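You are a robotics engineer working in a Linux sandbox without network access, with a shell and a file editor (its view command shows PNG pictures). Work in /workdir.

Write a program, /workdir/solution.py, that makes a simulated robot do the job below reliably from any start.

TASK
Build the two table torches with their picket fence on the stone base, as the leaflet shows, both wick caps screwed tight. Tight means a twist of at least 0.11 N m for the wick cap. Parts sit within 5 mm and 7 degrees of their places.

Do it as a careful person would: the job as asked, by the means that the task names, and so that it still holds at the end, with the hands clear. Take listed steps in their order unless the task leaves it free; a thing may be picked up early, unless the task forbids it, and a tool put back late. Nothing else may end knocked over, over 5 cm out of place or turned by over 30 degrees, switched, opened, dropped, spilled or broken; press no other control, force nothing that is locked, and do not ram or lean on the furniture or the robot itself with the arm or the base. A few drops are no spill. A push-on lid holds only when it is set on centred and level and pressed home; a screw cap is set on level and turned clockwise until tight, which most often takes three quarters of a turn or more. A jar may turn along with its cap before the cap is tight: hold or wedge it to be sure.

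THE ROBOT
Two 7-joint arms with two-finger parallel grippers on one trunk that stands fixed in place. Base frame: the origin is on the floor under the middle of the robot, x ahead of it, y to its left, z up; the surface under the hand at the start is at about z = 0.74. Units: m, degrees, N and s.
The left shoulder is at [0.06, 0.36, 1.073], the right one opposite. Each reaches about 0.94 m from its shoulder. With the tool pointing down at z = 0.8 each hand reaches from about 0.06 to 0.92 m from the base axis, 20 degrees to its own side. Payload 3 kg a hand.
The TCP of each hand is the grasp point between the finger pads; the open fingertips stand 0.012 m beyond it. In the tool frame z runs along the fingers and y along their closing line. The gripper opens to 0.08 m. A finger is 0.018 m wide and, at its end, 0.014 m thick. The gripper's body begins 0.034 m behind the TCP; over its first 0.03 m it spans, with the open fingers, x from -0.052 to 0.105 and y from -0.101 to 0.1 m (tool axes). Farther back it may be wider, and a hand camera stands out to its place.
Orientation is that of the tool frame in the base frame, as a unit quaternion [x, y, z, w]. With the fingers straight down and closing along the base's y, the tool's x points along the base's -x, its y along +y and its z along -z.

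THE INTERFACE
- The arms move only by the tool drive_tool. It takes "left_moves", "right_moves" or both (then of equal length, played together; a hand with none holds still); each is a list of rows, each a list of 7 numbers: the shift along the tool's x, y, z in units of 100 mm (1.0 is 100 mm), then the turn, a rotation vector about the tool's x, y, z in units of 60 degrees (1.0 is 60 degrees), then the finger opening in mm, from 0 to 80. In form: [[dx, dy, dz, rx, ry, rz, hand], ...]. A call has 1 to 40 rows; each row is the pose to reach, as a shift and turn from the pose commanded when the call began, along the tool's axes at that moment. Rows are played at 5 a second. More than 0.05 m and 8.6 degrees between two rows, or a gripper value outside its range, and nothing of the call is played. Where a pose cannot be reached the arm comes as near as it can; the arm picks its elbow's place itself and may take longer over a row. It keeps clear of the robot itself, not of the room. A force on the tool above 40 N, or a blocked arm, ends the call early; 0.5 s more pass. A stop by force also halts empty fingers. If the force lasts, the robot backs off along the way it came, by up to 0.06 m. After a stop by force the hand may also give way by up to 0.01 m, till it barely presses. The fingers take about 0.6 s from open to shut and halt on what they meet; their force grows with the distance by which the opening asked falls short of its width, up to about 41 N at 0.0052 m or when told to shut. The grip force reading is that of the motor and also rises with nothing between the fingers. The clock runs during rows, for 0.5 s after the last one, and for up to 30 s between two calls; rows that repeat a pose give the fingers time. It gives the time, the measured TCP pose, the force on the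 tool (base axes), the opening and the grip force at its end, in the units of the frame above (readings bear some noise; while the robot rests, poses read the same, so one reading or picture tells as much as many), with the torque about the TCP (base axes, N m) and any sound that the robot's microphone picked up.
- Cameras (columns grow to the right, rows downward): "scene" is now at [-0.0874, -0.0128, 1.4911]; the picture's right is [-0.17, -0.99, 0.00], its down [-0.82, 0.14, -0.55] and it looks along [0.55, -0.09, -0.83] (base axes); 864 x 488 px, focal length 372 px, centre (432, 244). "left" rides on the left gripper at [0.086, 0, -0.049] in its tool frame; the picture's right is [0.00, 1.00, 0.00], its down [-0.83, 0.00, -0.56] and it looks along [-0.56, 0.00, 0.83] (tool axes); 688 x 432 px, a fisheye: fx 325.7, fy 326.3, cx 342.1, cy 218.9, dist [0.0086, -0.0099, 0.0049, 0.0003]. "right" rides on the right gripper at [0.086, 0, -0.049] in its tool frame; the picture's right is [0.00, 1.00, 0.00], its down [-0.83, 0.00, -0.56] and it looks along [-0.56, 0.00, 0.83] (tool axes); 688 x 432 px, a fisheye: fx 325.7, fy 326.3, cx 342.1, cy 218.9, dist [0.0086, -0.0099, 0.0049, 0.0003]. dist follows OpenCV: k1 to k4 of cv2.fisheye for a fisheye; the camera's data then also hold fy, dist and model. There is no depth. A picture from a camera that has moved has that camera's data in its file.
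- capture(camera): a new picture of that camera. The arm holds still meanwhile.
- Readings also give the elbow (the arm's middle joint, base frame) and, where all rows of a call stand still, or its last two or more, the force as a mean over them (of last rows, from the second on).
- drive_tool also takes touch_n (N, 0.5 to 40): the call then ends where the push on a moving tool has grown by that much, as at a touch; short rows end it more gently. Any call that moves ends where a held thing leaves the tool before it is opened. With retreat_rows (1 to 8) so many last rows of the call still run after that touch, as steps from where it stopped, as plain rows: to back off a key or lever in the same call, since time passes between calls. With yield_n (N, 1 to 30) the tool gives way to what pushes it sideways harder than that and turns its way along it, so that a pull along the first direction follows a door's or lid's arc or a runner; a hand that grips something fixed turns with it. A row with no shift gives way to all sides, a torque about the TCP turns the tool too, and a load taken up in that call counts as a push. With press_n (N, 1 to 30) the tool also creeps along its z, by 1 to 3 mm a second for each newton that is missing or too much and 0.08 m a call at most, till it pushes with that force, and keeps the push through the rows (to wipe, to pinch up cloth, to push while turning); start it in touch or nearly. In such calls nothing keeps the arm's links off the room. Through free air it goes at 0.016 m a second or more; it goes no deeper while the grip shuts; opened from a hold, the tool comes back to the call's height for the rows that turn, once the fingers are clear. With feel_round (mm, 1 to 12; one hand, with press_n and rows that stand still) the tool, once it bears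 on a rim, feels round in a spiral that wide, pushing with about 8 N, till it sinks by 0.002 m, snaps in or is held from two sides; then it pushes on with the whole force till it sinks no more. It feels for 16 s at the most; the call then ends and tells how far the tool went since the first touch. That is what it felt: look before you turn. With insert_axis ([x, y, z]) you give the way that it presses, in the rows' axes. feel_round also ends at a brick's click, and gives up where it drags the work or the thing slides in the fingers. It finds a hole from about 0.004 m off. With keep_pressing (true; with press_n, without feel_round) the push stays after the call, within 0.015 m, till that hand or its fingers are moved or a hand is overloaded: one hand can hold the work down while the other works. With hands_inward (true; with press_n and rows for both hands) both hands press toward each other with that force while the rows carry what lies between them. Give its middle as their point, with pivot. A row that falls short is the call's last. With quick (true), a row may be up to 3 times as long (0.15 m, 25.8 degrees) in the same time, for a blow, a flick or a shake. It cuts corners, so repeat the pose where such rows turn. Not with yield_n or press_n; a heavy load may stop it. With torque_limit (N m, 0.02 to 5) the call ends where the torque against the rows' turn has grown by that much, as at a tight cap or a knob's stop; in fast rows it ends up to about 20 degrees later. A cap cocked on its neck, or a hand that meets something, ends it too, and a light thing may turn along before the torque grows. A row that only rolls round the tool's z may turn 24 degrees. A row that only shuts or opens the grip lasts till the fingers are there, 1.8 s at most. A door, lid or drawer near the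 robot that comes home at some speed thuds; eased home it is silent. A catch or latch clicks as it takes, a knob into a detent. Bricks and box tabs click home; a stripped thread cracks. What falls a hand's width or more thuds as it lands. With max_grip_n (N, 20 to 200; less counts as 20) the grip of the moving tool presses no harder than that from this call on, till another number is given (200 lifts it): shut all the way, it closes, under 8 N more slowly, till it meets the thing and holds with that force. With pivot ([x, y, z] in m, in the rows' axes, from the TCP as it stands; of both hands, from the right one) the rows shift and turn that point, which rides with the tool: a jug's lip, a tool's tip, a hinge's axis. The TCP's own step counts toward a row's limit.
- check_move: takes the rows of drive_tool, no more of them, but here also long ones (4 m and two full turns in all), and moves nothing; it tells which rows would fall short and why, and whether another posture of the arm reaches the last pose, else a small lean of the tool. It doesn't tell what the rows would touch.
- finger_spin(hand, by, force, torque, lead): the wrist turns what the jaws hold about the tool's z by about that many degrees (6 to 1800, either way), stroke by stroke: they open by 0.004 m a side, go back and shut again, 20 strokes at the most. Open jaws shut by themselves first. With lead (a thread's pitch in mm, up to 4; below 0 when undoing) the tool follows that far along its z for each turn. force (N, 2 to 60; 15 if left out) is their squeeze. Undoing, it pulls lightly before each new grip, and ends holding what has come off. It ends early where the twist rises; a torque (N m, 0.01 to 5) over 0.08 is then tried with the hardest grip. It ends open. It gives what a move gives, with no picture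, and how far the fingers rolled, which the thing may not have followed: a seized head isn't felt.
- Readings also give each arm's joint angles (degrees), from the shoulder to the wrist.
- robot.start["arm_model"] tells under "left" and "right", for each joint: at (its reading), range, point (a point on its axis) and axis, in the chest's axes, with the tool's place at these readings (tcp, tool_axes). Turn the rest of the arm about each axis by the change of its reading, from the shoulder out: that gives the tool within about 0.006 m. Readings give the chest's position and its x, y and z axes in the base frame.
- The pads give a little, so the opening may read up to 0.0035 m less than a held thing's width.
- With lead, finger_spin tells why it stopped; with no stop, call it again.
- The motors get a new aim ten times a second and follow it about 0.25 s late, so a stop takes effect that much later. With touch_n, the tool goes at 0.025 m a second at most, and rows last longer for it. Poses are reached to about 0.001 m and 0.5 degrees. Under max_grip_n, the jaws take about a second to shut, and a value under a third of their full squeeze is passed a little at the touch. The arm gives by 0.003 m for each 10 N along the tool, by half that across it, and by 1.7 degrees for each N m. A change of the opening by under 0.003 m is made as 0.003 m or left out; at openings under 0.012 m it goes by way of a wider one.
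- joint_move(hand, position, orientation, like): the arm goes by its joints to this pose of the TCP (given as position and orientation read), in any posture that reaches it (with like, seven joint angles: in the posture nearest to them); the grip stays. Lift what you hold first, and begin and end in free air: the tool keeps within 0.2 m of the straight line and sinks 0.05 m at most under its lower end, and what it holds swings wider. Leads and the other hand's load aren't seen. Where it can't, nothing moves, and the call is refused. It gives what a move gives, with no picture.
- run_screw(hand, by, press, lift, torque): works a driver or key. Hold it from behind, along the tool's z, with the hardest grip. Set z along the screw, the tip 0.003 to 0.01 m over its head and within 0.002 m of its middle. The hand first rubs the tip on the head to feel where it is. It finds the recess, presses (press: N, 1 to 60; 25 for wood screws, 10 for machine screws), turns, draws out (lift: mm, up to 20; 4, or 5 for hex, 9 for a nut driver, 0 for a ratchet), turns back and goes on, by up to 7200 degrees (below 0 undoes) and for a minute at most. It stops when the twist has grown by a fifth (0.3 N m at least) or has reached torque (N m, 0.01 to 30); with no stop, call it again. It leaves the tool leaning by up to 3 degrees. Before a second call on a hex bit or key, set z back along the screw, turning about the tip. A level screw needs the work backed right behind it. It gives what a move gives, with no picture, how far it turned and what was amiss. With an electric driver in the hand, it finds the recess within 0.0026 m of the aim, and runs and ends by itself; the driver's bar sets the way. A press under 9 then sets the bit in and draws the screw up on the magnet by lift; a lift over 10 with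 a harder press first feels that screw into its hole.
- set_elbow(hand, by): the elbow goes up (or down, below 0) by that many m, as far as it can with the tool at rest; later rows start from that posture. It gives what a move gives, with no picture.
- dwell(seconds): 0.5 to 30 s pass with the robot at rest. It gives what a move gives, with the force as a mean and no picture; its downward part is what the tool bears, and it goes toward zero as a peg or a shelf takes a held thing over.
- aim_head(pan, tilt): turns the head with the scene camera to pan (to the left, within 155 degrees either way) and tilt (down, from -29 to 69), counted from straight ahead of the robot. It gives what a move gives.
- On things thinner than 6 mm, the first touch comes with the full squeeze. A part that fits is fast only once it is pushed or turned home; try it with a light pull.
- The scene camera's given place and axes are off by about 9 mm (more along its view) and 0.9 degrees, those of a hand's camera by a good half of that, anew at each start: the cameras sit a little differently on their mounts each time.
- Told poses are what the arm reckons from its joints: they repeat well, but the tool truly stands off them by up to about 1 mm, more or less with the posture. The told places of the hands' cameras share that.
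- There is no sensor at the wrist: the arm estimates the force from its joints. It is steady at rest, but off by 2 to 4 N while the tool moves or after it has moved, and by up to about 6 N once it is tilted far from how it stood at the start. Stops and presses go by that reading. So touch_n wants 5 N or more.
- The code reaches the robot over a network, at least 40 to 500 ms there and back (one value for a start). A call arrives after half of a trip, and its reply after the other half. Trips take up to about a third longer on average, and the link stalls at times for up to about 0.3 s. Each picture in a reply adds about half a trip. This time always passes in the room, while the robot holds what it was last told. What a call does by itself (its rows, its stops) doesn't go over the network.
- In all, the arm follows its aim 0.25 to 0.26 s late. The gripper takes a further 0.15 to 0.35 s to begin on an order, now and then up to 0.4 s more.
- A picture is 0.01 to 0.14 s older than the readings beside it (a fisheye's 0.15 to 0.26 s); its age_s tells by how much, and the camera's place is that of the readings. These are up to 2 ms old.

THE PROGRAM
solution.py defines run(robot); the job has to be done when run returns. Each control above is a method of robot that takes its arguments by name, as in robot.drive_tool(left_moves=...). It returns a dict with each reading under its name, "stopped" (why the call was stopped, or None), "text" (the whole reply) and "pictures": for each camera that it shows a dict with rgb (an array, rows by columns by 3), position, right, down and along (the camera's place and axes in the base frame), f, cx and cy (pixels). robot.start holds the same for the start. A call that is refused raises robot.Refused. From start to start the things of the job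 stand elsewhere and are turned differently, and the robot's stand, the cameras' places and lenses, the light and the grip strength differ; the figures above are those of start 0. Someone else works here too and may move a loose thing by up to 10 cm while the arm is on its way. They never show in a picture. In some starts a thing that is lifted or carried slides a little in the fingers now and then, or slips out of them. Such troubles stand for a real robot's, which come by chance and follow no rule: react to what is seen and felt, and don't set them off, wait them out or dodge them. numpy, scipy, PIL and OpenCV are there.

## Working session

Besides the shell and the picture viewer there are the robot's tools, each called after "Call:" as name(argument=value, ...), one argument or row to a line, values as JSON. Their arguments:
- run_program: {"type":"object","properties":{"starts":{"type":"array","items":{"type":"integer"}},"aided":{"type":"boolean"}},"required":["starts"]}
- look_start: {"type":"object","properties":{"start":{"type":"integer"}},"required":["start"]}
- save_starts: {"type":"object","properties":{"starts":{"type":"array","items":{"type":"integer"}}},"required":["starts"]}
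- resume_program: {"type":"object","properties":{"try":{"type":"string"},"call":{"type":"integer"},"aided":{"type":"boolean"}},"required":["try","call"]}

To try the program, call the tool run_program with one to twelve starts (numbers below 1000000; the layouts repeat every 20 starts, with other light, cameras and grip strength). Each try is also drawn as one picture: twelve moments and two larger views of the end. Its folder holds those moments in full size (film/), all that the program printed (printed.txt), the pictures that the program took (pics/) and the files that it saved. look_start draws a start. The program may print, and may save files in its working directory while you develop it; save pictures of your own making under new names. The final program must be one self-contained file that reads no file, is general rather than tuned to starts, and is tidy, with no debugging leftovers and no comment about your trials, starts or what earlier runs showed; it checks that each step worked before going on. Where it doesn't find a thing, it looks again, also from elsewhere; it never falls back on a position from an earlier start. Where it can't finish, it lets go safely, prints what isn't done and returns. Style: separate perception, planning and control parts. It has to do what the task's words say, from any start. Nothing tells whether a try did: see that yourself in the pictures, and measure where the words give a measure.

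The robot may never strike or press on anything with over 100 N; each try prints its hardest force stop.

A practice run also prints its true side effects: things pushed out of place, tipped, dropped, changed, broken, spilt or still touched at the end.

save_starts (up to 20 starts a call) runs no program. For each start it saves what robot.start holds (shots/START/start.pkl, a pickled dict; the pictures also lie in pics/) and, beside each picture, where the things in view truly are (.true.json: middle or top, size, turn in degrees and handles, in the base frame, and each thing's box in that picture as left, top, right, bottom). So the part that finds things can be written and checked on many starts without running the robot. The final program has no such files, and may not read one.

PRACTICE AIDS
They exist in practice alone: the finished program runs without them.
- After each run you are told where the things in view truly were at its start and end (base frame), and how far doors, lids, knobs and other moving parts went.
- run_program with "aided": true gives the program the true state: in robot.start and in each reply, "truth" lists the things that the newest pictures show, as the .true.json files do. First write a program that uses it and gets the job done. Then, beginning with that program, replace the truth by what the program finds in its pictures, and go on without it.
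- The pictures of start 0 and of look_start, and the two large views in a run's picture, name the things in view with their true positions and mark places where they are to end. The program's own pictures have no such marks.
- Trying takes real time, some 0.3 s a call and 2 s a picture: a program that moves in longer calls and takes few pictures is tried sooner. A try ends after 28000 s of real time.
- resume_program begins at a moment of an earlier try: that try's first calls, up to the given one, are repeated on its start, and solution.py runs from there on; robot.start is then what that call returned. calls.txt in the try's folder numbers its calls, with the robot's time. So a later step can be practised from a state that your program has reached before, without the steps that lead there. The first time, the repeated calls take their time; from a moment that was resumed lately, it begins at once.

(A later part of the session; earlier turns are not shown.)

```bash
cd /workdir; wc -l src/*; cat build.sh; cat src/10* src/20*
```

```text
   64 src/10_head.py
  237 src/20_shapes.py
   97 src/30_view.py
  117 src/35_fit.py
   86 src/40_search.py
  163 src/50_world.py
  165 src/60_body.py
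  297 src/65_plan.py
  146 src/70_control.py
  375 src/80_job.py
 1747 total
#!/bin/bash
cd /workdir; if [ "$1" = final ]; then cat src/*.py > solution.py; else cat src/*.py dev/trace.py "$@" > solution.py; fi; python3 -m py_compile solution.py && wc -l solution.py
"""Builds the two table torches and their picket fence on the stone base.

The steps follow the leaflet: canes into the stone, fence over the canes, baskets on the
canes, canisters into the baskets, wick caps on and tight. Lengths are in m, angles in
degrees. The parts of this file: shapes, perception, planning, control, the job.
"""
from collections import Counter
from contextlib import suppress
from dataclasses import dataclass, replace
from functools import cache, cached_property, partial
from itertools import product

import cv2
import numpy as np
from scipy.ndimage import binary_erosion, binary_opening
from scipy.spatial import ConvexHull, KDTree
from scipy.spatial.distance import cdist
from scipy.spatial.transform import Rotation

cv2.setNumThreads(1)

TABLE = 0.74
UP = np.array([0.0, 0.0, 1.0])


class Trouble(Exception):
    """A step did not work."""


def placed(position, yaw=0.0):
    """The upright frame at a position, as a 4 x 4 matrix."""
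    frame = np.eye(4)
    frame[:3, :3] = Rotation.from_euler("z", yaw, degrees=True).as_matrix()
    frame[:3, 3] = position
    return frame


def nudge(change):
    """The frame for a shift and a turn (a rotation vector in rad)."""
    frame = placed(change[:3])
    frame[:3, :3] = Rotation.from_rotvec(change[3:]).as_matrix()
    return frame


def apply(frame, points):
    return np.asarray(points) @ frame[:3, :3].T + frame[:3, 3]


def yaw_of(frame):
    return np.degrees(np.arctan2(frame[1, 0], frame[0, 0]))


def lean_of(frame):
    return np.degrees(np.arccos(np.clip(frame[2, 2], -1, 1)))


def wrapped(angle):
    return (angle + 180) % 360 - 180


def length(vectors):
    return np.linalg.norm(vectors, axis=-1)


# ======================================================================== shapes


def ring(radius, z, x=0.0, y=0.0, count=40):
    turn = np.linspace(0, 2 * np.pi, count, endpoint=False)
    return np.c_[x + radius * np.cos(turn), y + radius * np.sin(turn), np.full(count, z)]


def lathe(*profile):
    """A convex round body from (radius, height) pairs."""
    return np.concatenate([ring(radius, z) for radius, z in profile])


def block(xs, ys, zs):
    return np.array([(x, y, z) for x in xs for y in ys for z in zs], float)


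def trace(corners, spacing):
    """Evenly spaced points and their directions along a closed line."""
    steps = np.roll(corners, -1, axis=0) - corners
    sizes = length(steps)
    ends = np.cumsum(sizes)
    at = np.arange(spacing / 2, ends[-1], spacing)
    i = np.searchsorted(ends, at)
    directions = steps[i] / sizes[i, None]
    return corners[i] + directions * (at - ends[i] + sizes[i])[:, None], directions


class Shape:
    """A thing as convex pieces, and further edges that show on it. Its origin is under its foot."""

    def __init__(self, colour, pieces, edges=(), spacing=0.002):
        self.colour, self.pieces, self.edges, self.spacing = colour, pieces, list(edges), spacing
        self.faces = [np.unique(ConvexHull(piece).equations.round(7), axis=0) for piece in pieces]
        self.corners = np.concatenate(pieces)
        self.height = self.corners[:, 2].max()

    def moved(self, frame):
        return Shape(self.colour, [apply(frame, piece) for piece in self.pieces],
                     [apply(frame, edge) for edge in self.edges], self.spacing)

    def distance(self, points):
        """About how far the points are outside the thing; below 0 inside."""
        return np.min([(points @ f[:, :3].T + f[:, 3]).max(axis=1) for f in self.faces], axis=0)

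    @cached_property
    def balls(self):
        """Small balls (x, y, z, radius) that line the surface from within."""
        axes = [np.arange(low + 0.002, high, 0.008) for low, high in zip(self.corners.min(0), self.corners.max(0))]
        points = np.stack(np.meshgrid(*axes), axis=-1).reshape(-1, 3)
        sparse = np.unique(np.round(self.corners / 0.005), axis=0, return_index=True)[1]
        balls = np.r_[np.c_[points, -self.distance(points)], np.c_[self.corners[sparse], 0 * sparse]]
        return balls[(balls[:, 3] >= 0) & (balls[:, 3] < 0.008)]

    def hides(self, eye, points, skin=0.0004):
        """Which of the points lie behind the thing as seen from the eye."""
        hidden = np.zeros(len(points), bool)
        for faces in self.faces:
            rate = (points - eye) @ faces[:, :3].T
            reach = -(faces[:, :3] @ eye + faces[:, 3] + skin) / np.where(rate == 0, 1e-12, rate)
            enters = np.where(rate < 0, reach, 0).max(axis=1)
            leaves = np.where(rate >= 0, reach, 1).min(axis=1)
            hidden |= enters < np.minimum(leaves, 1)
        return hidden

    def outline(self, eye):
        """Points and directions of the edges that can be seen from the eye."""
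        along = self.corners.mean(axis=0) - eye
        axes = np.linalg.svd(along[None])[2]
        lines = list(self.edges)
        for piece in self.pieces:
            seen = (piece - eye) @ axes.T
            flat = (seen[:, 1:] / seen[:, :1]).astype(np.float32)
            lines.append(piece[cv2.convexHull(flat, returnPoints=False)[:, 0]])
        traces = [trace(line, self.spacing) for line in lines]
        points, directions = (np.concatenate(part) for part in zip(*traces))
        shown = ~self.hides(eye, points)
        return points[shown], directions[shown]


HOLE_Y = 0.07
STONE_TOP = 0.036
STONE_SHAPE = Shape(
    "sand", [block((-0.055, 0.055), (-0.12, 0.12), (0, STONE_TOP))],
    [block((-0.055, 0.055), (-0.12, 0.12), (STONE_TOP,))[[0, 1, 3, 2]]]
    + [ring(0.0106, STONE_TOP, y=y) for y in (-HOLE_Y, HOLE_Y)], spacing=0.003)


CANE_SHAPE = Shape("bamboo", [lathe((0.0083, 0), (0.01, 0.0037), (0.01, 0.1363), (0.0083, 0.14))])

# What a cane stands in, be it its holder or the stone.
SOCKET_SHAPE = Shape("sand", [lathe((0.018, -0.006), (0.018, 0.026))])

WALL_X = -0.019
PLATE_TOP = 0.008
PICKET = ((0.009, 0), (0.009, 0.0634), (0.0059, 0.072), (0, 0.0785))
FENCE_SHAPE = Shape(
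    "white",
    [block((WALL_X, 0.019), (-0.095, 0.095), (0, PLATE_TOP)),
     block((WALL_X, -0.0147), (-0.095, 0.095), (0.0465, 0.0558))]
    + [np.concatenate([block((-0.023, WALL_X), (y - half, y + half), (z,)) for half, z in PICKET])
       for y in 0.028 * np.arange(-3, 4)],
    [ring(0.0112, PLATE_TOP, y=y) for y in (-HOLE_Y, HOLE_Y)], spacing=0.003)

BASKET_SHAPE = Shape(
    "wicker",
    [lathe((0.0149, 0), (0.0149, 0.02)), lathe((0.016, 0.011), (0.016, 0.018)),
     lathe((0.0158, 0.0207), (0.026, 0.0455), (0.0262, 0.0815), (0.0234, 0.088))],
    [ring(0.022, 0.088)])

CANISTER_SHAPE = Shape(
    "black",
    [lathe((0.0196, 0), (0.021, 0.0019), (0.021, 0.0528), (0.0196, 0.055)),
     lathe((0.0126, 0.05), (0.0126, 0.0622), (0.0114, 0.065))])

CAP_SHAPE = Shape(
    "copper",
    [lathe((0.0151, 0), (0.016, 0.0005), (0.016, 0.0135), (0.014, 0.015)),
     lathe((0.0046, 0.0192), (0.0051, 0.0304), (0.0035, 0.033))],
    [ring(0.0153, 0.0142)], spacing=0.0015)

# A finger's pad, tip, shank and root as seen along the tool's x: y from its inner face, and z.
FINGER = (((0.0002, 0.0089), (0.009, 0.0089), (0.009, -0.0063), (0.0002, -0.0063)),
          ((0.009, 0.0089), (0.014, 0.0089), (0.014, -0.0063), (0.009, -0.0063)),
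          ((0.008, -0.0066), (0.0155, -0.0066), (0.026, -0.0225), (0.0183, -0.0225)),
          ((0.013, -0.0235), (0.026, -0.0235), (0.026, -0.036), (0.013, -0.036)))


@cache
def fingers_shape(opening):
    """Both fingers, in the tool's frame."""
    return Shape("black", [np.array([(x, side * (opening / 2 + y), z) for x in (-0.0088, 0.0088) for y, z in piece])
                           for side in (-1, 1) for piece in FINGER])


@dataclass(frozen=True)
class Kind:
    """A kind of part and how it is handled. Heights count from the table."""
    name: str
    shape: Shape
    grip: tuple             # where the fingers take it, in its own frame
    width: float            # between the fingers
    opening: float          # of the fingers round it
    entry: float            # the height at which it begins to go onto its seat
    seat: float
    stands: float = 0.0     # the height of its foot where it is laid out
    round: bool = True
    lies: tuple = ()        # the leans at which it rests when it has fallen over
    handles: tuple = ()     # how far from its foot the fingers may take it then
    most_tip: float = 90.0  # how far the hand need turn it up


STONE = Kind("stone", STONE_SHAPE, (0, 0, 0), 0.11, 0, entry=0, seat=0, round=False)
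CANE = Kind("cane", CANE_SHAPE, (0, 0, 0.122), 0.0192, 0.044, entry=STONE_TOP, seat=0.008, stands=0.006,
            lies=(90,), handles=(0.115, 0.07, 0.025))
FENCE = Kind("fence", FENCE_SHAPE, (-0.021, 0, 0.07), 0.0036, 0.03, entry=0.148, seat=STONE_TOP, round=False)
BASKET = Kind("basket", BASKET_SHAPE, (0, 0, 0.070), 0.052, 0.075, entry=0.148, seat=0.126,
              lies=(76, 90), handles=(0.068, 0.01))
CANISTER = Kind("canister", CANISTER_SHAPE, (0, 0, 0.054), 0.0406, 0.064, entry=0.214, seat=0.1715,
                lies=(90,), handles=(0.043, 0.0325), most_tip=85)
CAP = Kind("cap", CAP_SHAPE, (0, 0, 0.018), 0.031, 0.054, entry=0.2365, seat=0.2335,
           lies=(90, 123), handles=(0.007,), most_tip=78)
TORCHES = {"left": HOLE_Y, "right": -HOLE_Y}
# The parts in the leaflet's order, with their seats along the stone.
PARTS = {kind: TORCHES if kind.round else {"picket": 0.0} for kind in (CANE, FENCE, BASKET, CANISTER, CAP)}
GOES_ON = {FENCE: CANE, BASKET: CANE, CANISTER: BASKET, CAP: CANISTER}
CAP_TIGHT = 0.2265
LOWEST_GRIP = 0.018


@dataclass(eq=False)
class Thing:
    kind: Kind
    frame: np.ndarray

    @property
    def shape(self):
        return self.kind.shape

    @property
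    def place(self):
        return self.frame[:3, 3]

    @property
    def middle(self):
        return apply(self.frame, self.shape.height / 2 * UP)

    @property
    def lowest(self):
        """The height of its lowest point over the table."""
        return apply(self.frame, self.shape.corners)[:, 2].min() - TABLE

    @property
    def fallen(self):
        return self.kind.round and lean_of(self.frame) > 8

    @property
    def heading(self):
        """The way its foot points if it has fallen; else the way its x points, if that matters."""
        if self.fallen:
            return np.degrees(np.arctan2(-self.frame[1, 2], -self.frame[0, 2]))
        return 0.0 if self.kind.round else yaw_of(self.frame)

    def grips(self):
        """The points at which the fingers may take it."""
        points = apply(self.frame, np.outer(self.kind.handles, UP) if self.fallen else [self.kind.grip])
        return np.maximum(points, (-np.inf, -np.inf, TABLE + LOWEST_GRIP))

    def balls(self):
        return np.c_[apply(self.frame, self.shape.balls[:, :3]), self.shape.balls[:, 3]]

    def upright(self):
        """The thing as it stands on the table once it has settled on its foot."""
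        return Thing(self.kind, placed([*self.middle[:2], TABLE], yaw_of(self.frame)))

    def set_on(self, spot, turn=0.0, tip=0.0):
        """The thing as it touches the table with its middle over a spot, turned about the vertical and tipped up."""
        hinge = np.cross(self.frame[:3, 2], UP)
        tipped = nudge(np.r_[0, 0, 0, np.radians(tip) * hinge / max(length(hinge), 1e-9)])
        there = Thing(self.kind, placed([*spot[:2], TABLE], turn) @ tipped @ placed(-self.middle) @ self.frame)
        there.frame[2, 3] -= there.lowest
        return there

    def span(self, tool):
        """How far a tool's fingers have to be apart to pass on both sides of it."""
        balls = Thing(self.kind, np.linalg.inv(tool) @ self.frame).balls()
        between = balls[np.abs(balls[:, 0]) - balls[:, 3] < 0.012]
        return 2 * (np.abs(between[:, 1]) + between[:, 3]).max(initial=0)

    def gripped(self, tool):
        """Its frame from a tool once the fingers have set it square and centred it."""
        frame = np.linalg.inv(tool) @ self.frame
        axis = frame[:3, 2]
        if abs(axis[1]) < 0.7:
            frame = nudge(np.r_[0, 0, 0, Rotation.align_vectors(axis * (1, 0, 1), axis)[0].as_rotvec()]) @ frame
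            frame[1, 3] -= apply(frame, self.kind.grip)[1]
        return frame
```

```bash
cd /workdir; cat src/30* src/35*
```

```text
# ======================================================================== perception


# Bounds on log(R/G), log(G/B) and log(G), each counted from the table's own colour.
COLOURS = {
    "table": ((-0.15, 0.17), (-0.045, 0.11), (-1.6, 0.7)),
    "sand": ((0.22, 0.38), (-0.02, 0.17), (-0.85, 1.0)),
    "white": ((0.07, 0.28), (-0.24, -0.02), (-0.65, 1.2)),
    "bamboo": ((0.27, 0.50), (0.18, 0.60), (-1.0, 0.6)),
    "wicker": ((0.25, 0.53), (-0.08, 0.42), (-3.5, -0.35)),
    "black": ((0.05, 0.30), (-0.28, -0.04), (-2.5, -0.7)),
    "copper": ((0.36, 0.85), (0.05, 0.70), (-1.3, 0.7)),
    "orange": ((0.90, 2.00), (-0.05, 0.70), (-1.8, 0.4)),
}
BIT = {name: 1 << i for i, name in enumerate(COLOURS)}
FINGER_ROW = 305
HAND_CAMERA = (0.086, 0, -0.049)


class View:
    """One picture, with the place and lens of its camera. A hand's camera is placed by the tool's frame."""

    def __init__(self, picture, tool=None, hiders=()):
        self.rgb = np.ascontiguousarray(picture["rgb"], np.uint8)
        self.told = np.eye(4)
        self.told[:3, :3] = np.array([picture["right"], picture["down"], picture["along"]]).T
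        self.told[:3, 3] = picture["position"] if tool is None else apply(tool, HAND_CAMERA)
        self.focal = np.array([picture["f"], picture.get("fy", picture["f"])])
        self.centre = np.array([picture["cx"], picture["cy"]])
        self.fisheye = picture.get("dist")
        self.tool, self.hiders = tool, list(hiders)
        self.correct(np.zeros(6))

    @cached_property
    def smooth(self):
        return cv2.GaussianBlur(self.rgb.astype(np.float32), (0, 0), 0.6)

    @cached_property
    def colours(self):
        """For each pixel, the bits of the colours that it may have."""
        red, green, blue = cv2.split(np.log(cv2.GaussianBlur(self.rgb.astype(np.float32), (0, 0), 1) + 6))
        tones = cv2.merge([red - green, green - blue, green])
        table = (tones[..., 0] < -0.12) & (tones[..., 1] > 0.06)
        if table.any():
            tones -= np.median(tones[table], axis=0)
        bits = sum(cv2.inRange(tones, *np.transpose(bounds)) & BIT[name] for name, bounds in COLOURS.items())
        bits[self.rgb[..., 0] > 248] = BIT["sand"] | BIT["white"] | BIT["copper"] | BIT["bamboo"]
        return bits

    def colours_at(self, points):
        """The colour bits at the points, and which of the points are in clear view."""
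        pixels = self.project(points)
        shown = self.shows(pixels)
        columns, rows = np.moveaxis(np.rint(pixels * shown[..., None]).astype(int), -1, 0)
        bits = self.colours[rows, columns] * shown
        if self.tool is not None:
            bits[rows >= FINGER_ROW] &= BIT["table"]
            shown &= (rows < FINGER_ROW) | (bits > 0)
        return bits, shown

    def correct(self, mount):
        """Takes the camera to sit on its mount by this shift and turn (rad) otherwise than told."""
        self.mount, self.frame = mount, self.told @ nudge(mount)
        self.eye = self.frame[:3, 3]

    def project(self, points):
        """Pixels of points in the base frame; far outside the picture for points behind it."""
        seen = (points - self.eye.astype(points.dtype)) @ self.frame[:3, :3].astype(points.dtype)
        across, depth = seen[..., :2], seen[..., 2]
        if self.fisheye is None:
            scale = 1 / np.maximum(depth, 1e-4)
        else:
            radius = np.hypot(across[..., 0], across[..., 1]) + 1e-9
            angle = np.arctan2(radius, depth)
            scale = angle * np.polyval([*self.fisheye[::-1], 1], np.minimum(angle**2, 2)) / radius
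        return (across * scale[..., None] * self.focal + self.centre).astype(points.dtype)

    def shows(self, pixels, border=2):
        size = np.array(self.rgb.shape[1::-1])
        inside = ((pixels >= border) & (pixels < size - 1 - border)).all(axis=-1)
        if self.fisheye is not None:
            inside &= length((pixels - self.centre) / self.focal) < 1.05
        return inside

    def edge_strength(self, pixels, normals, reach):
        """How sharply the colour changes at each half pixel along the normals."""
        steps = np.arange(-2 * reach - 2, 2 * reach + 3) / 2
        spots = pixels[:, None] + steps[:, None] * normals[:, None]
        along = normals[:, None, ::-1] * [1, -1]
        colour = sum(sample(self.smooth, spots + k * along) for k in (-1, 0, 1)) / 3
        change = length(colour[:, 4:] - colour[:, :-4])
        level = length(colour[:, 4:] + colour[:, :-4]) / 2
        return change / np.sqrt(level + 30) * self.shows(spots[:, 2:-2])


def sample(image, pixels):
    return cv2.remap(image, pixels.astype(np.float32), None, cv2.INTER_LINEAR)


@dataclass
class Fit:
    frame: np.ndarray
    support: float


def edge_rows(shape, frame, view, hiders, axes):
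    """The shape's outline in a view: pixels, normals, and how far they move along the normals
    as the thing is nudged in the frame of the axes (6 columns) or the camera in its own (6 more)."""
    points, directions = shape.outline(apply(np.linalg.inv(frame), view.eye))
    world = apply(frame, points)
    pixels = view.project(world)
    tangents = view.project(apply(frame, points + 1e-4 * directions)) - pixels
    broadside = length(tangents) * length(world - view.eye) / (1e-4 * view.focal[0])
    keep = view.shows(pixels) & (np.diff(np.floor(np.cumsum(broadside)), prepend=0) > 0)
    for other, place in [*hiders, *(hider for hider in view.hiders if hider[0] is not shape)]:
        back = np.linalg.inv(place)
        keep &= ~other.hides(apply(back, view.eye), apply(back, world), skin=-0.001)
    world, pixels, tangents = world[keep], pixels[keep], tangents[keep]
    normals = tangents[:, ::-1] * [1, -1] / length(tangents)[:, None]
    slope = np.stack([((view.project(world + 1e-5 * axis) - pixels) * normals).sum(axis=1) / 1e-5
                      for axis in np.eye(3)], axis=1)
    columns = [np.c_[slope @ f[:3, :3], np.cross(world - f[:3, 3], slope) @ f[:3, :3]]
               for f in (axes, view.frame)]
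    return pixels, normals, np.c_[columns[0], -columns[1]]


def worth(rows):
    """Weights that sum to 1, and favour the outline's points that tell what few others tell."""
    leverage = (rows * np.linalg.solve(rows.T @ rows + np.eye(rows.shape[1]), rows.T).T).sum(axis=1)
    return leverage / leverage.sum()


def vote(strength, slopes, slack):
    """Of many trial nudges, the one that lays the outline on the most edges."""
    reach = strength.shape[1] // 2
    score = cv2.GaussianBlur(np.minimum(strength, 2.5), (0, 1), 2.0)
    rows, weights = np.arange(len(score)), worth(slopes * slack)
    random = np.random.default_rng(0)
    best = np.zeros(len(slack))
    for spread in (1.0, 0.4, 0.15):
        trials = best + random.normal(size=(500, len(slack))) * slack * spread
        trials[0] = best
        moves = np.clip(np.rint(2 * trials @ slopes.T).astype(int), -reach, reach) + reach
        unlikely = 0.01 * ((trials / np.maximum(slack, 1e-9)) ** 2).sum(axis=1)
        best = trials[(score[rows, moves] @ weights - unlikely).argmax()]
    return best


def nearest_edges(strength, spread):
    """For each row the offset in pixels of the strong edge near its middle, and its strength."""
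    offsets = (np.arange(strength.shape[1]) - strength.shape[1] // 2) / 2
    left, middle, right = strength[:, :-2], strength[:, 1:-1], strength[:, 2:]
    peaks = np.where((middle >= left) & (middle > right), middle, 0)
    rows = np.arange(len(peaks))
    i = (peaks * np.exp(-0.5 * (offsets[1:-1] / spread) ** 2)).argmax(axis=1)
    left, middle, right = left[rows, i], middle[rows, i], right[rows, i]
    between = (right - left) / np.maximum(2 * (2 * middle - left - right), 1e-6)
    return offsets[1:-1][i] + np.clip(between, -0.5, 0.5) / 2, peaks[rows, i]


def fit_outline(shape, frame, views, slack, hiders=(), in_hand=False, mount_slack=(0,) * 6):
    """Moves the shape from a guessed frame until its outline lies on the edges in the views.

    slack tells how far off the guess may be: shifts along and turns about level axes at its foot.
    With in_hand the frame and the slack count from the tool. With mount_slack the views' camera
    is fitted too, and left corrected.
    """
    def moved(by):
        return axes @ nudge(by) @ np.linalg.inv(axes) @ frame

    axes = np.eye(4) if in_hand else placed(frame[:3, 3], yaw_of(frame))
    slack = np.r_[slack, mount_slack] * np.tile([1, 1, 1, *[np.pi / 180] * 3], 2)
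    change, support, mount = np.zeros(12), 0.0, views[0].mount
    for spread in (None, 2.5, 1.5, 1.0, 1.0):
        now = moved(change[:6])
        rows = []
        for view in views:
            if any(mount_slack):
                view.correct(mount + change[6:])
            base = view.tool if in_hand else np.eye(4)
            rows.append(edge_rows(shape, base @ now, view, hiders, base @ axes @ nudge(change[:6])))
        slopes = np.concatenate([row[2] for row in rows])
        if len(slopes) < 20:
            return Fit(frame, 0.0)
        reach = 6 if spread else int(np.clip(3 * length(slopes * slack).max(), 6, 60))
        strength = np.concatenate([view.edge_strength(*row[:2], reach)
                                   for view, row in zip(views, rows) if len(row[0])])
        if spread is None:
            change = vote(strength, slopes, slack)
            continue
        offsets, peaks = nearest_edges(strength, 1.5 * spread)
        step, scaled = np.zeros(12), slopes * slack
        for _ in range(5):
            misses = offsets - slopes @ step
            weights = np.minimum(peaks, 1.5) / (1 + (1.5 * misses / spread) ** 2) ** 2 / 6
            pull = scaled.T @ (weights * offsets) - change / np.maximum(slack, 1e-9)
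            step = slack * np.linalg.solve(scaled.T * weights @ scaled + np.eye(12), pull)
        change = change + step
        support = worth(scaled) @ ((np.abs(misses) < 0.9 + 0.0003 * length(slopes[:, :3])) & (peaks > 0.5))
    return Fit(moved(change[:6]), support)


def locate(shape, frame, views, slacks, hiders=(), in_hand=False):
    """The fit within the first slack, or within a further one if that is distinctly better."""
    best = None
    for slack in slacks:
        fit = fit_outline(shape, frame, views, slack, hiders, in_hand)
        if best is None or fit.support > best.support + 0.08:
            best = fit
        if best.support > 0.9:
            break
    return best
```

```bash
cd /workdir; cat src/40* src/50*
```

```text
CELL = 0.005
LEVEL = 0.01
LOW_LEVELS = 4
PARASOL_RIM = TABLE + 0.28


class Volume:
    """What colours the views show for each cell of a box of space over the table."""

    def __init__(self, views, middle, reach, height):
        xs, ys = (np.arange(c - r, c + r, CELL, dtype=np.float32) for c, r in zip(middle, reach))
        self.ground = np.stack(np.meshgrid(xs, ys, indexing="ij"), axis=-1)
        self.heights = np.arange(LEVEL / 2, height, LEVEL)
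        self.bits = np.zeros((len(views), len(self.heights), len(xs), len(ys)), np.uint8)
        self.seen = np.zeros(self.bits.shape[1:], np.uint8)
        for k, height in enumerate(self.heights):
            points = np.dstack([self.ground, np.full(self.seen[k].shape, TABLE + height, np.float32)])
            for i, view in enumerate(views):
                self.bits[i, k], shown = view.colours_at(points)
                self.seen[k] += shown

    def count(self, colour):
        return (self.bits & BIT[colour] > 0).sum(axis=0, dtype=np.uint8)

    def share(self, colour):
        return self.count(colour) / np.maximum(self.seen, 1).astype(np.float32)

    def table(self):
        """Which cells lie over the table."""
        green = cv2.morphologyEx(np.uint8(self.share("table")[0] > 0.5), cv2.MORPH_OPEN, np.ones((5, 5), np.uint8))
        mask = np.zeros_like(green)
        if green.any():
            cv2.fillConvexPoly(mask, cv2.convexHull(cv2.findNonZero(green)), 1)
        return mask > 0

    def matches(self, shape, yaws, foot=0.0, count=4):
        """The frames at which the shape is most filled with its colour and has the table around it."""
        contrast = self.share(shape.colour) - self.share("table")
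        radius = length(shape.corners[:, :2]).max()
        half = int(radius / CELL) + 4
        steps = np.arange(-half, half + 1) * CELL
        levels = np.flatnonzero(self.heights < foot + shape.height + 0.015)
        z, x, y = np.meshgrid(self.heights[levels] - foot, steps, steps, indexing="ij")
        distance = shape.distance(np.c_[x.ravel(), y.ravel(), z.ravel()]).reshape(x.shape)
        inside = np.clip(0.5 - distance / CELL, 0, 1)
        around = (distance > 0.005) & (distance < 0.016)
        weights = inside / inside.sum() - 0.8 * around / around.sum()
        scores = np.zeros((len(yaws), *self.ground.shape[:2]), np.float32)
        for score, yaw in zip(scores, yaws):
            turn = cv2.getRotationMatrix2D((half, half), float(yaw), 1)
            for k in levels:
                score += cv2.filter2D(contrast[k], -1, cv2.warpAffine(weights[k], turn, weights[k].shape))
        scores[:, ~binary_erosion(self.table(), iterations=3)] = -1
        found = []
        for _ in range(count):
            i, *cell = np.unravel_index(scores.argmax(), scores.shape)
            place = self.ground[tuple(cell)]
            found.append((float(scores.max()), placed([*place, TABLE + foot], yaws[i])))
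            alike = np.abs(wrapped(np.asarray(yaws) - yaws[i])) < 45
            scores[alike[:, None, None] & (length(self.ground - place) < 0.035)] = -1
        return found

    def clutter(self):
        """Points on whatever stands on the table: where no view sees through to the table's top.

        Thin columns are left out: they are gaps between things into which no view reached.
        """
        solid = np.logical_and.accumulate(self.count("table") == 0, axis=0)
        solid &= np.logical_or.accumulate(binary_erosion(self.table(), iterations=3)) & (self.seen[0] >= 2)
        solid = solid[:, ::2, ::2]
        solid[LOW_LEVELS:] = binary_opening(solid[LOW_LEVELS:], np.ones((1, 5, 5)))
        k, i, j = np.nonzero(solid & ~binary_erosion(solid, border_value=1))
        return np.c_[self.ground[2 * i, 2 * j], TABLE + self.heights[k]]


def parasol_points(views):
    """Points on the rim of the parasol that reaches over the table, and on its canopy."""
    xs, ys = np.meshgrid(np.arange(0.3, 1.4, CELL), np.arange(-0.7, 0.9, CELL))
    plane = np.dstack([xs, ys, np.full(xs.shape, PARASOL_RIM)])
    orange = sum(view.colours_at(plane)[0] & BIT["orange"] > 0 for view in views)
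    inner = cv2.morphologyEx(np.uint8(orange > 0), cv2.MORPH_OPEN, np.ones((9, 9), np.uint8)) > 0
    if not inner.any():
        return np.zeros((0, 3))
    corners = plane[inner][ConvexHull(plane[inner][:, :2]).vertices]
    rim, directions = trace(corners, 0.012)
    return np.concatenate([rim + rise * (np.cross(UP, directions) + UP) for rise in (0, 0.02, 0.04, 0.06)])


LEAST_SUPPORT, SURE_SUPPORT = 0.5, 0.62
STONE_YAWS = np.arange(-40, 41, 10)
# How far a thing is likely to be, and how far it may be, from where it is thought to be:
# shifts along and turns about x, y and z.
KNOWN_STONE = ((0.003, 0.003, 0, 0, 0, 1),)
SPOTTED_STONE = ((0.006, 0.006, 0, 0, 0, 4),)
STANDING = ((0.004, 0.004, 0, 0, 0, 3), (0.012, 0.012, 0, 0, 0, 8))
ASKEW = ((0.007, 0.007, 0, 0, 0, 5), (0.006, 0.006, 0.006, 8, 8, 5))
BUILT = ((0.0015, 0.0015, 0.0005, 1, 1, 0.5), (0.004, 0.004, 0.001, 3, 3, 1))
PLACED = ((0.0015, 0.0015, 0.002, 1.5, 1.5, 0.5), (0.003, 0.003, 0.005, 8, 8, 2))
HELD = ((0.0015, 0.0012, 0.0006, 1, 2, 0.5), (0.003, 0.0012, 0.006, 1, 6, 0.5))
MOUNT_SHIFT, MOUNT_TURN = (0.004, 0.004, 0.005, 0, 0, 0), (0.0003, 0.0003, 0.0003, 0.4, 0.4, 0.4)


class World:
    """Where things are, as far as the pictures have shown."""

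    def __init__(self):
        self.stone, self.middle = None, None
        self.built, self.loose = {}, []
        self.room, self.sides, self.table = None, None, None

    def others(self, *left_out):
        return [thing for thing in (self.stone, *self.built.values(), *self.loose) if thing not in left_out]

    def seat(self, kind, y):
        return self.stone.frame @ placed((0, y, kind.seat))

    def bearers(self, kind, y):
        """The parts on which a part of this kind goes."""
        return [thing for (other, at), thing in self.built.items()
                if other is GOES_ON.get(kind) and (at == y or not kind.round)]

    def mouth(self, kind, y):
        """The frame at which a part begins to go onto its seat."""
        tops = np.array([apply(thing.frame, thing.shape.height * UP) for thing in self.bearers(kind, y)])
        if len(tops) == 0:
            return self.stone.frame @ placed((0, y, kind.entry))
        across = (tops[0] - tops[-1]) * np.sign(tops[0, 1] - tops[-1, 1])
        return placed([*tops.mean(axis=0)[:2], TABLE + kind.entry], np.degrees(np.arctan2(-across[0], across[1])))

    def sits(self, thing, y):
        """Whether a part is upright and all the way down on its seat."""
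        kind = thing.kind
        beside = length(thing.place[:2] - self.mouth(kind, y)[:2, 3])
        above = thing.place[2] - TABLE - kind.seat
        return beside < 0.004 and above < min(0.004, 0.6 * (kind.entry - kind.seat)) and lean_of(thing.frame) < 6

    def due(self, thing):
        """The vacant seat for a loose part that is nearest to it, as y along the stone."""
        vacant = [y for y in PARTS[thing.kind].values() if (thing.kind, y) not in self.built]
        return min(vacant, key=lambda y: length(self.seat(thing.kind, y)[:3, 3] - thing.place))

    def rate(self, thing, views, slacks):
        """Corrects a thing's frame if the views show it near there; tells how much of its outline they show."""
        hiders = [(other.shape, other.frame) for other in self.others(thing)
                  if length(other.place[:2] - thing.place[:2]) < 0.25]
        if thing.kind is CANE and not thing.fallen:
            hiders.append((SOCKET_SHAPE, thing.frame))
        turns = thing.fallen or not thing.kind.round
        fit = locate(thing.shape, thing.frame, views, np.multiply(slacks, [1] * 5 + [turns]), hiders)
        if fit.support >= LEAST_SUPPORT:
            self.shift(thing, fit.frame)
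        return fit.support

    def measure(self, thing, views, slacks):
        """Corrects a thing's frame by the views; tells whether they show it there."""
        return self.rate(thing, views, slacks) >= LEAST_SUPPORT

    def shift(self, thing, frame):
        if thing is self.stone:
            for part in self.built.values():
                part.frame = frame @ np.linalg.inv(thing.frame) @ part.frame
        thing.frame = frame

    def spot_stone(self, views):
        """Takes the stone to be at the likeliest place; tells whether anything there is like it."""
        middle, reach = ((0.62, 0), (0.35, 0.35)) if self.middle is None else (self.middle, (0.26, 0.35))
        score, frame = Volume(views, middle, reach, 0.06).matches(STONE.shape, STONE_YAWS, count=1)[0]
        if score < 0.5:
            return False
        self.stone = self.stone or Thing(STONE, frame)
        self.shift(self.stone, frame)
        return True

    def find_stone(self, views):
        return (self.measure(self.stone, views, KNOWN_STONE)
                or self.spot_stone(views) and self.measure(self.stone, views, SPOTTED_STONE))

    def calibrate(self, views):
        """How a hand's camera sits on its mount: the fingers show its shift, and the stone its turn."""
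        fingers, _ = views[0].hiders[0]
        for _ in range(3):
            near = fit_outline(fingers, np.eye(4), views, (0,) * 6, in_hand=True, mount_slack=MOUNT_SHIFT)
            far = fit_outline(STONE.shape, self.stone.frame, views, (0.005, 0.005, 0.001, 0.05, 0.05, 2),
                              mount_slack=MOUNT_TURN)
            self.shift(self.stone, placed([*far.frame[:2, 3], TABLE], yaw_of(far.frame)))
        if min(near.support, far.support) < LEAST_SUPPORT:
            raise Trouble("the stone and the fingers are not seen clearly")
        return views[0].mount

    def missing(self, kind):
        return len(PARTS[kind]) - sum(thing.kind is kind for thing in self.others())

    def is_new(self, thing):
        """Whether a part of its kind is missing, and no known thing is in its place."""
        return self.missing(thing.kind) and all(
            other.shape.distance(apply(np.linalg.inv(other.frame), [thing.middle]))[0] > 0.006 for other in self.others())

    def guesses(self, volume, kind, leans, feet, count):
        """The likeliest places for a part that rests at one of these leans and heights."""
        found = []
        for lean, foot in product(leans, feet):
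            rest = nudge(np.radians([0, 0, 0, -lean, 0, 0])) @ placed(-kind.shape.height / 2 * UP)
            rest[2, 3] -= apply(rest, kind.shape.corners)[:, 2].min()
            yaws = [0] if kind.round and not lean else np.arange(-180, 180, 7.5)
            found += [(score, Thing(kind, frame @ rest))
                      for score, frame in volume.matches(kind.shape.moved(rest), yaws, foot, count=8)]
        tried = []
        for _, thing in sorted(found, key=lambda match: -match[0]):
            if len(tried) < count and self.is_new(thing) and sum(length(thing.middle - at) < 0.05 for at in tried) < 5:
                tried.append(thing.middle)
                yield thing

    def find_parts(self, views):
        """Looks for the missing parts: first as they are laid out, then as they may have come down."""
        volume = Volume(views, self.middle + (0.04, 0), (0.3, 0.62), 0.2)
        for kind in filter(self.missing, PARTS):
            for thing in self.guesses(volume, kind, [0], [kind.stands], 5):
                if self.rate(thing, views, STANDING) >= SURE_SUPPORT and self.is_new(thing):
                    self.loose.append(thing)
        rated = [(self.rate(thing, views, ASKEW), thing) for kind in filter(self.missing, PARTS)
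                 for thing in self.guesses(volume, kind, [0, *kind.lies], [0, STONE_TOP], 16)]
        for support, thing in sorted(rated, key=lambda pair: -pair[0]):
            if support >= LEAST_SUPPORT and self.is_new(thing):
                self.loose.append(thing)

    def find_seated(self, views, kind, y):
        """Looks whether a missing part has come down on this seat."""
        for height in np.arange(0, kind.entry - kind.seat + 0.005, 0.008):
            thing = Thing(kind, placed(height * UP) @ self.seat(kind, y))
            if self.missing(kind) and self.rate(thing, views, PLACED) >= SURE_SUPPORT:
                self.loose.append(thing)
                return

    def map_room(self, views, scenes):
        """Notes the table and everything over it that is not part of the job."""
        volume = Volume(views, self.middle + (0.04, 0), (0.3, 0.68), 0.28)
        clutter = volume.clutter()
        points = np.r_[clutter[self.apart(clutter, self.others()) > 0.012], parasol_points(scenes)]
        self.room = np.c_[points, np.full(len(points), 0.003)]
        self.table = volume.ground[binary_erosion(volume.table(), iterations=16)]
        across = volume.ground[volume.table()][:, 1]
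        self.sides = (across.min(), across.max())

    @staticmethod
    def apart(points, things):
        """How far the points are from the things, as seen from above."""
        return KDTree(np.concatenate([thing.balls()[:, :2] for thing in things])).query(points[:, :2])[0]
```

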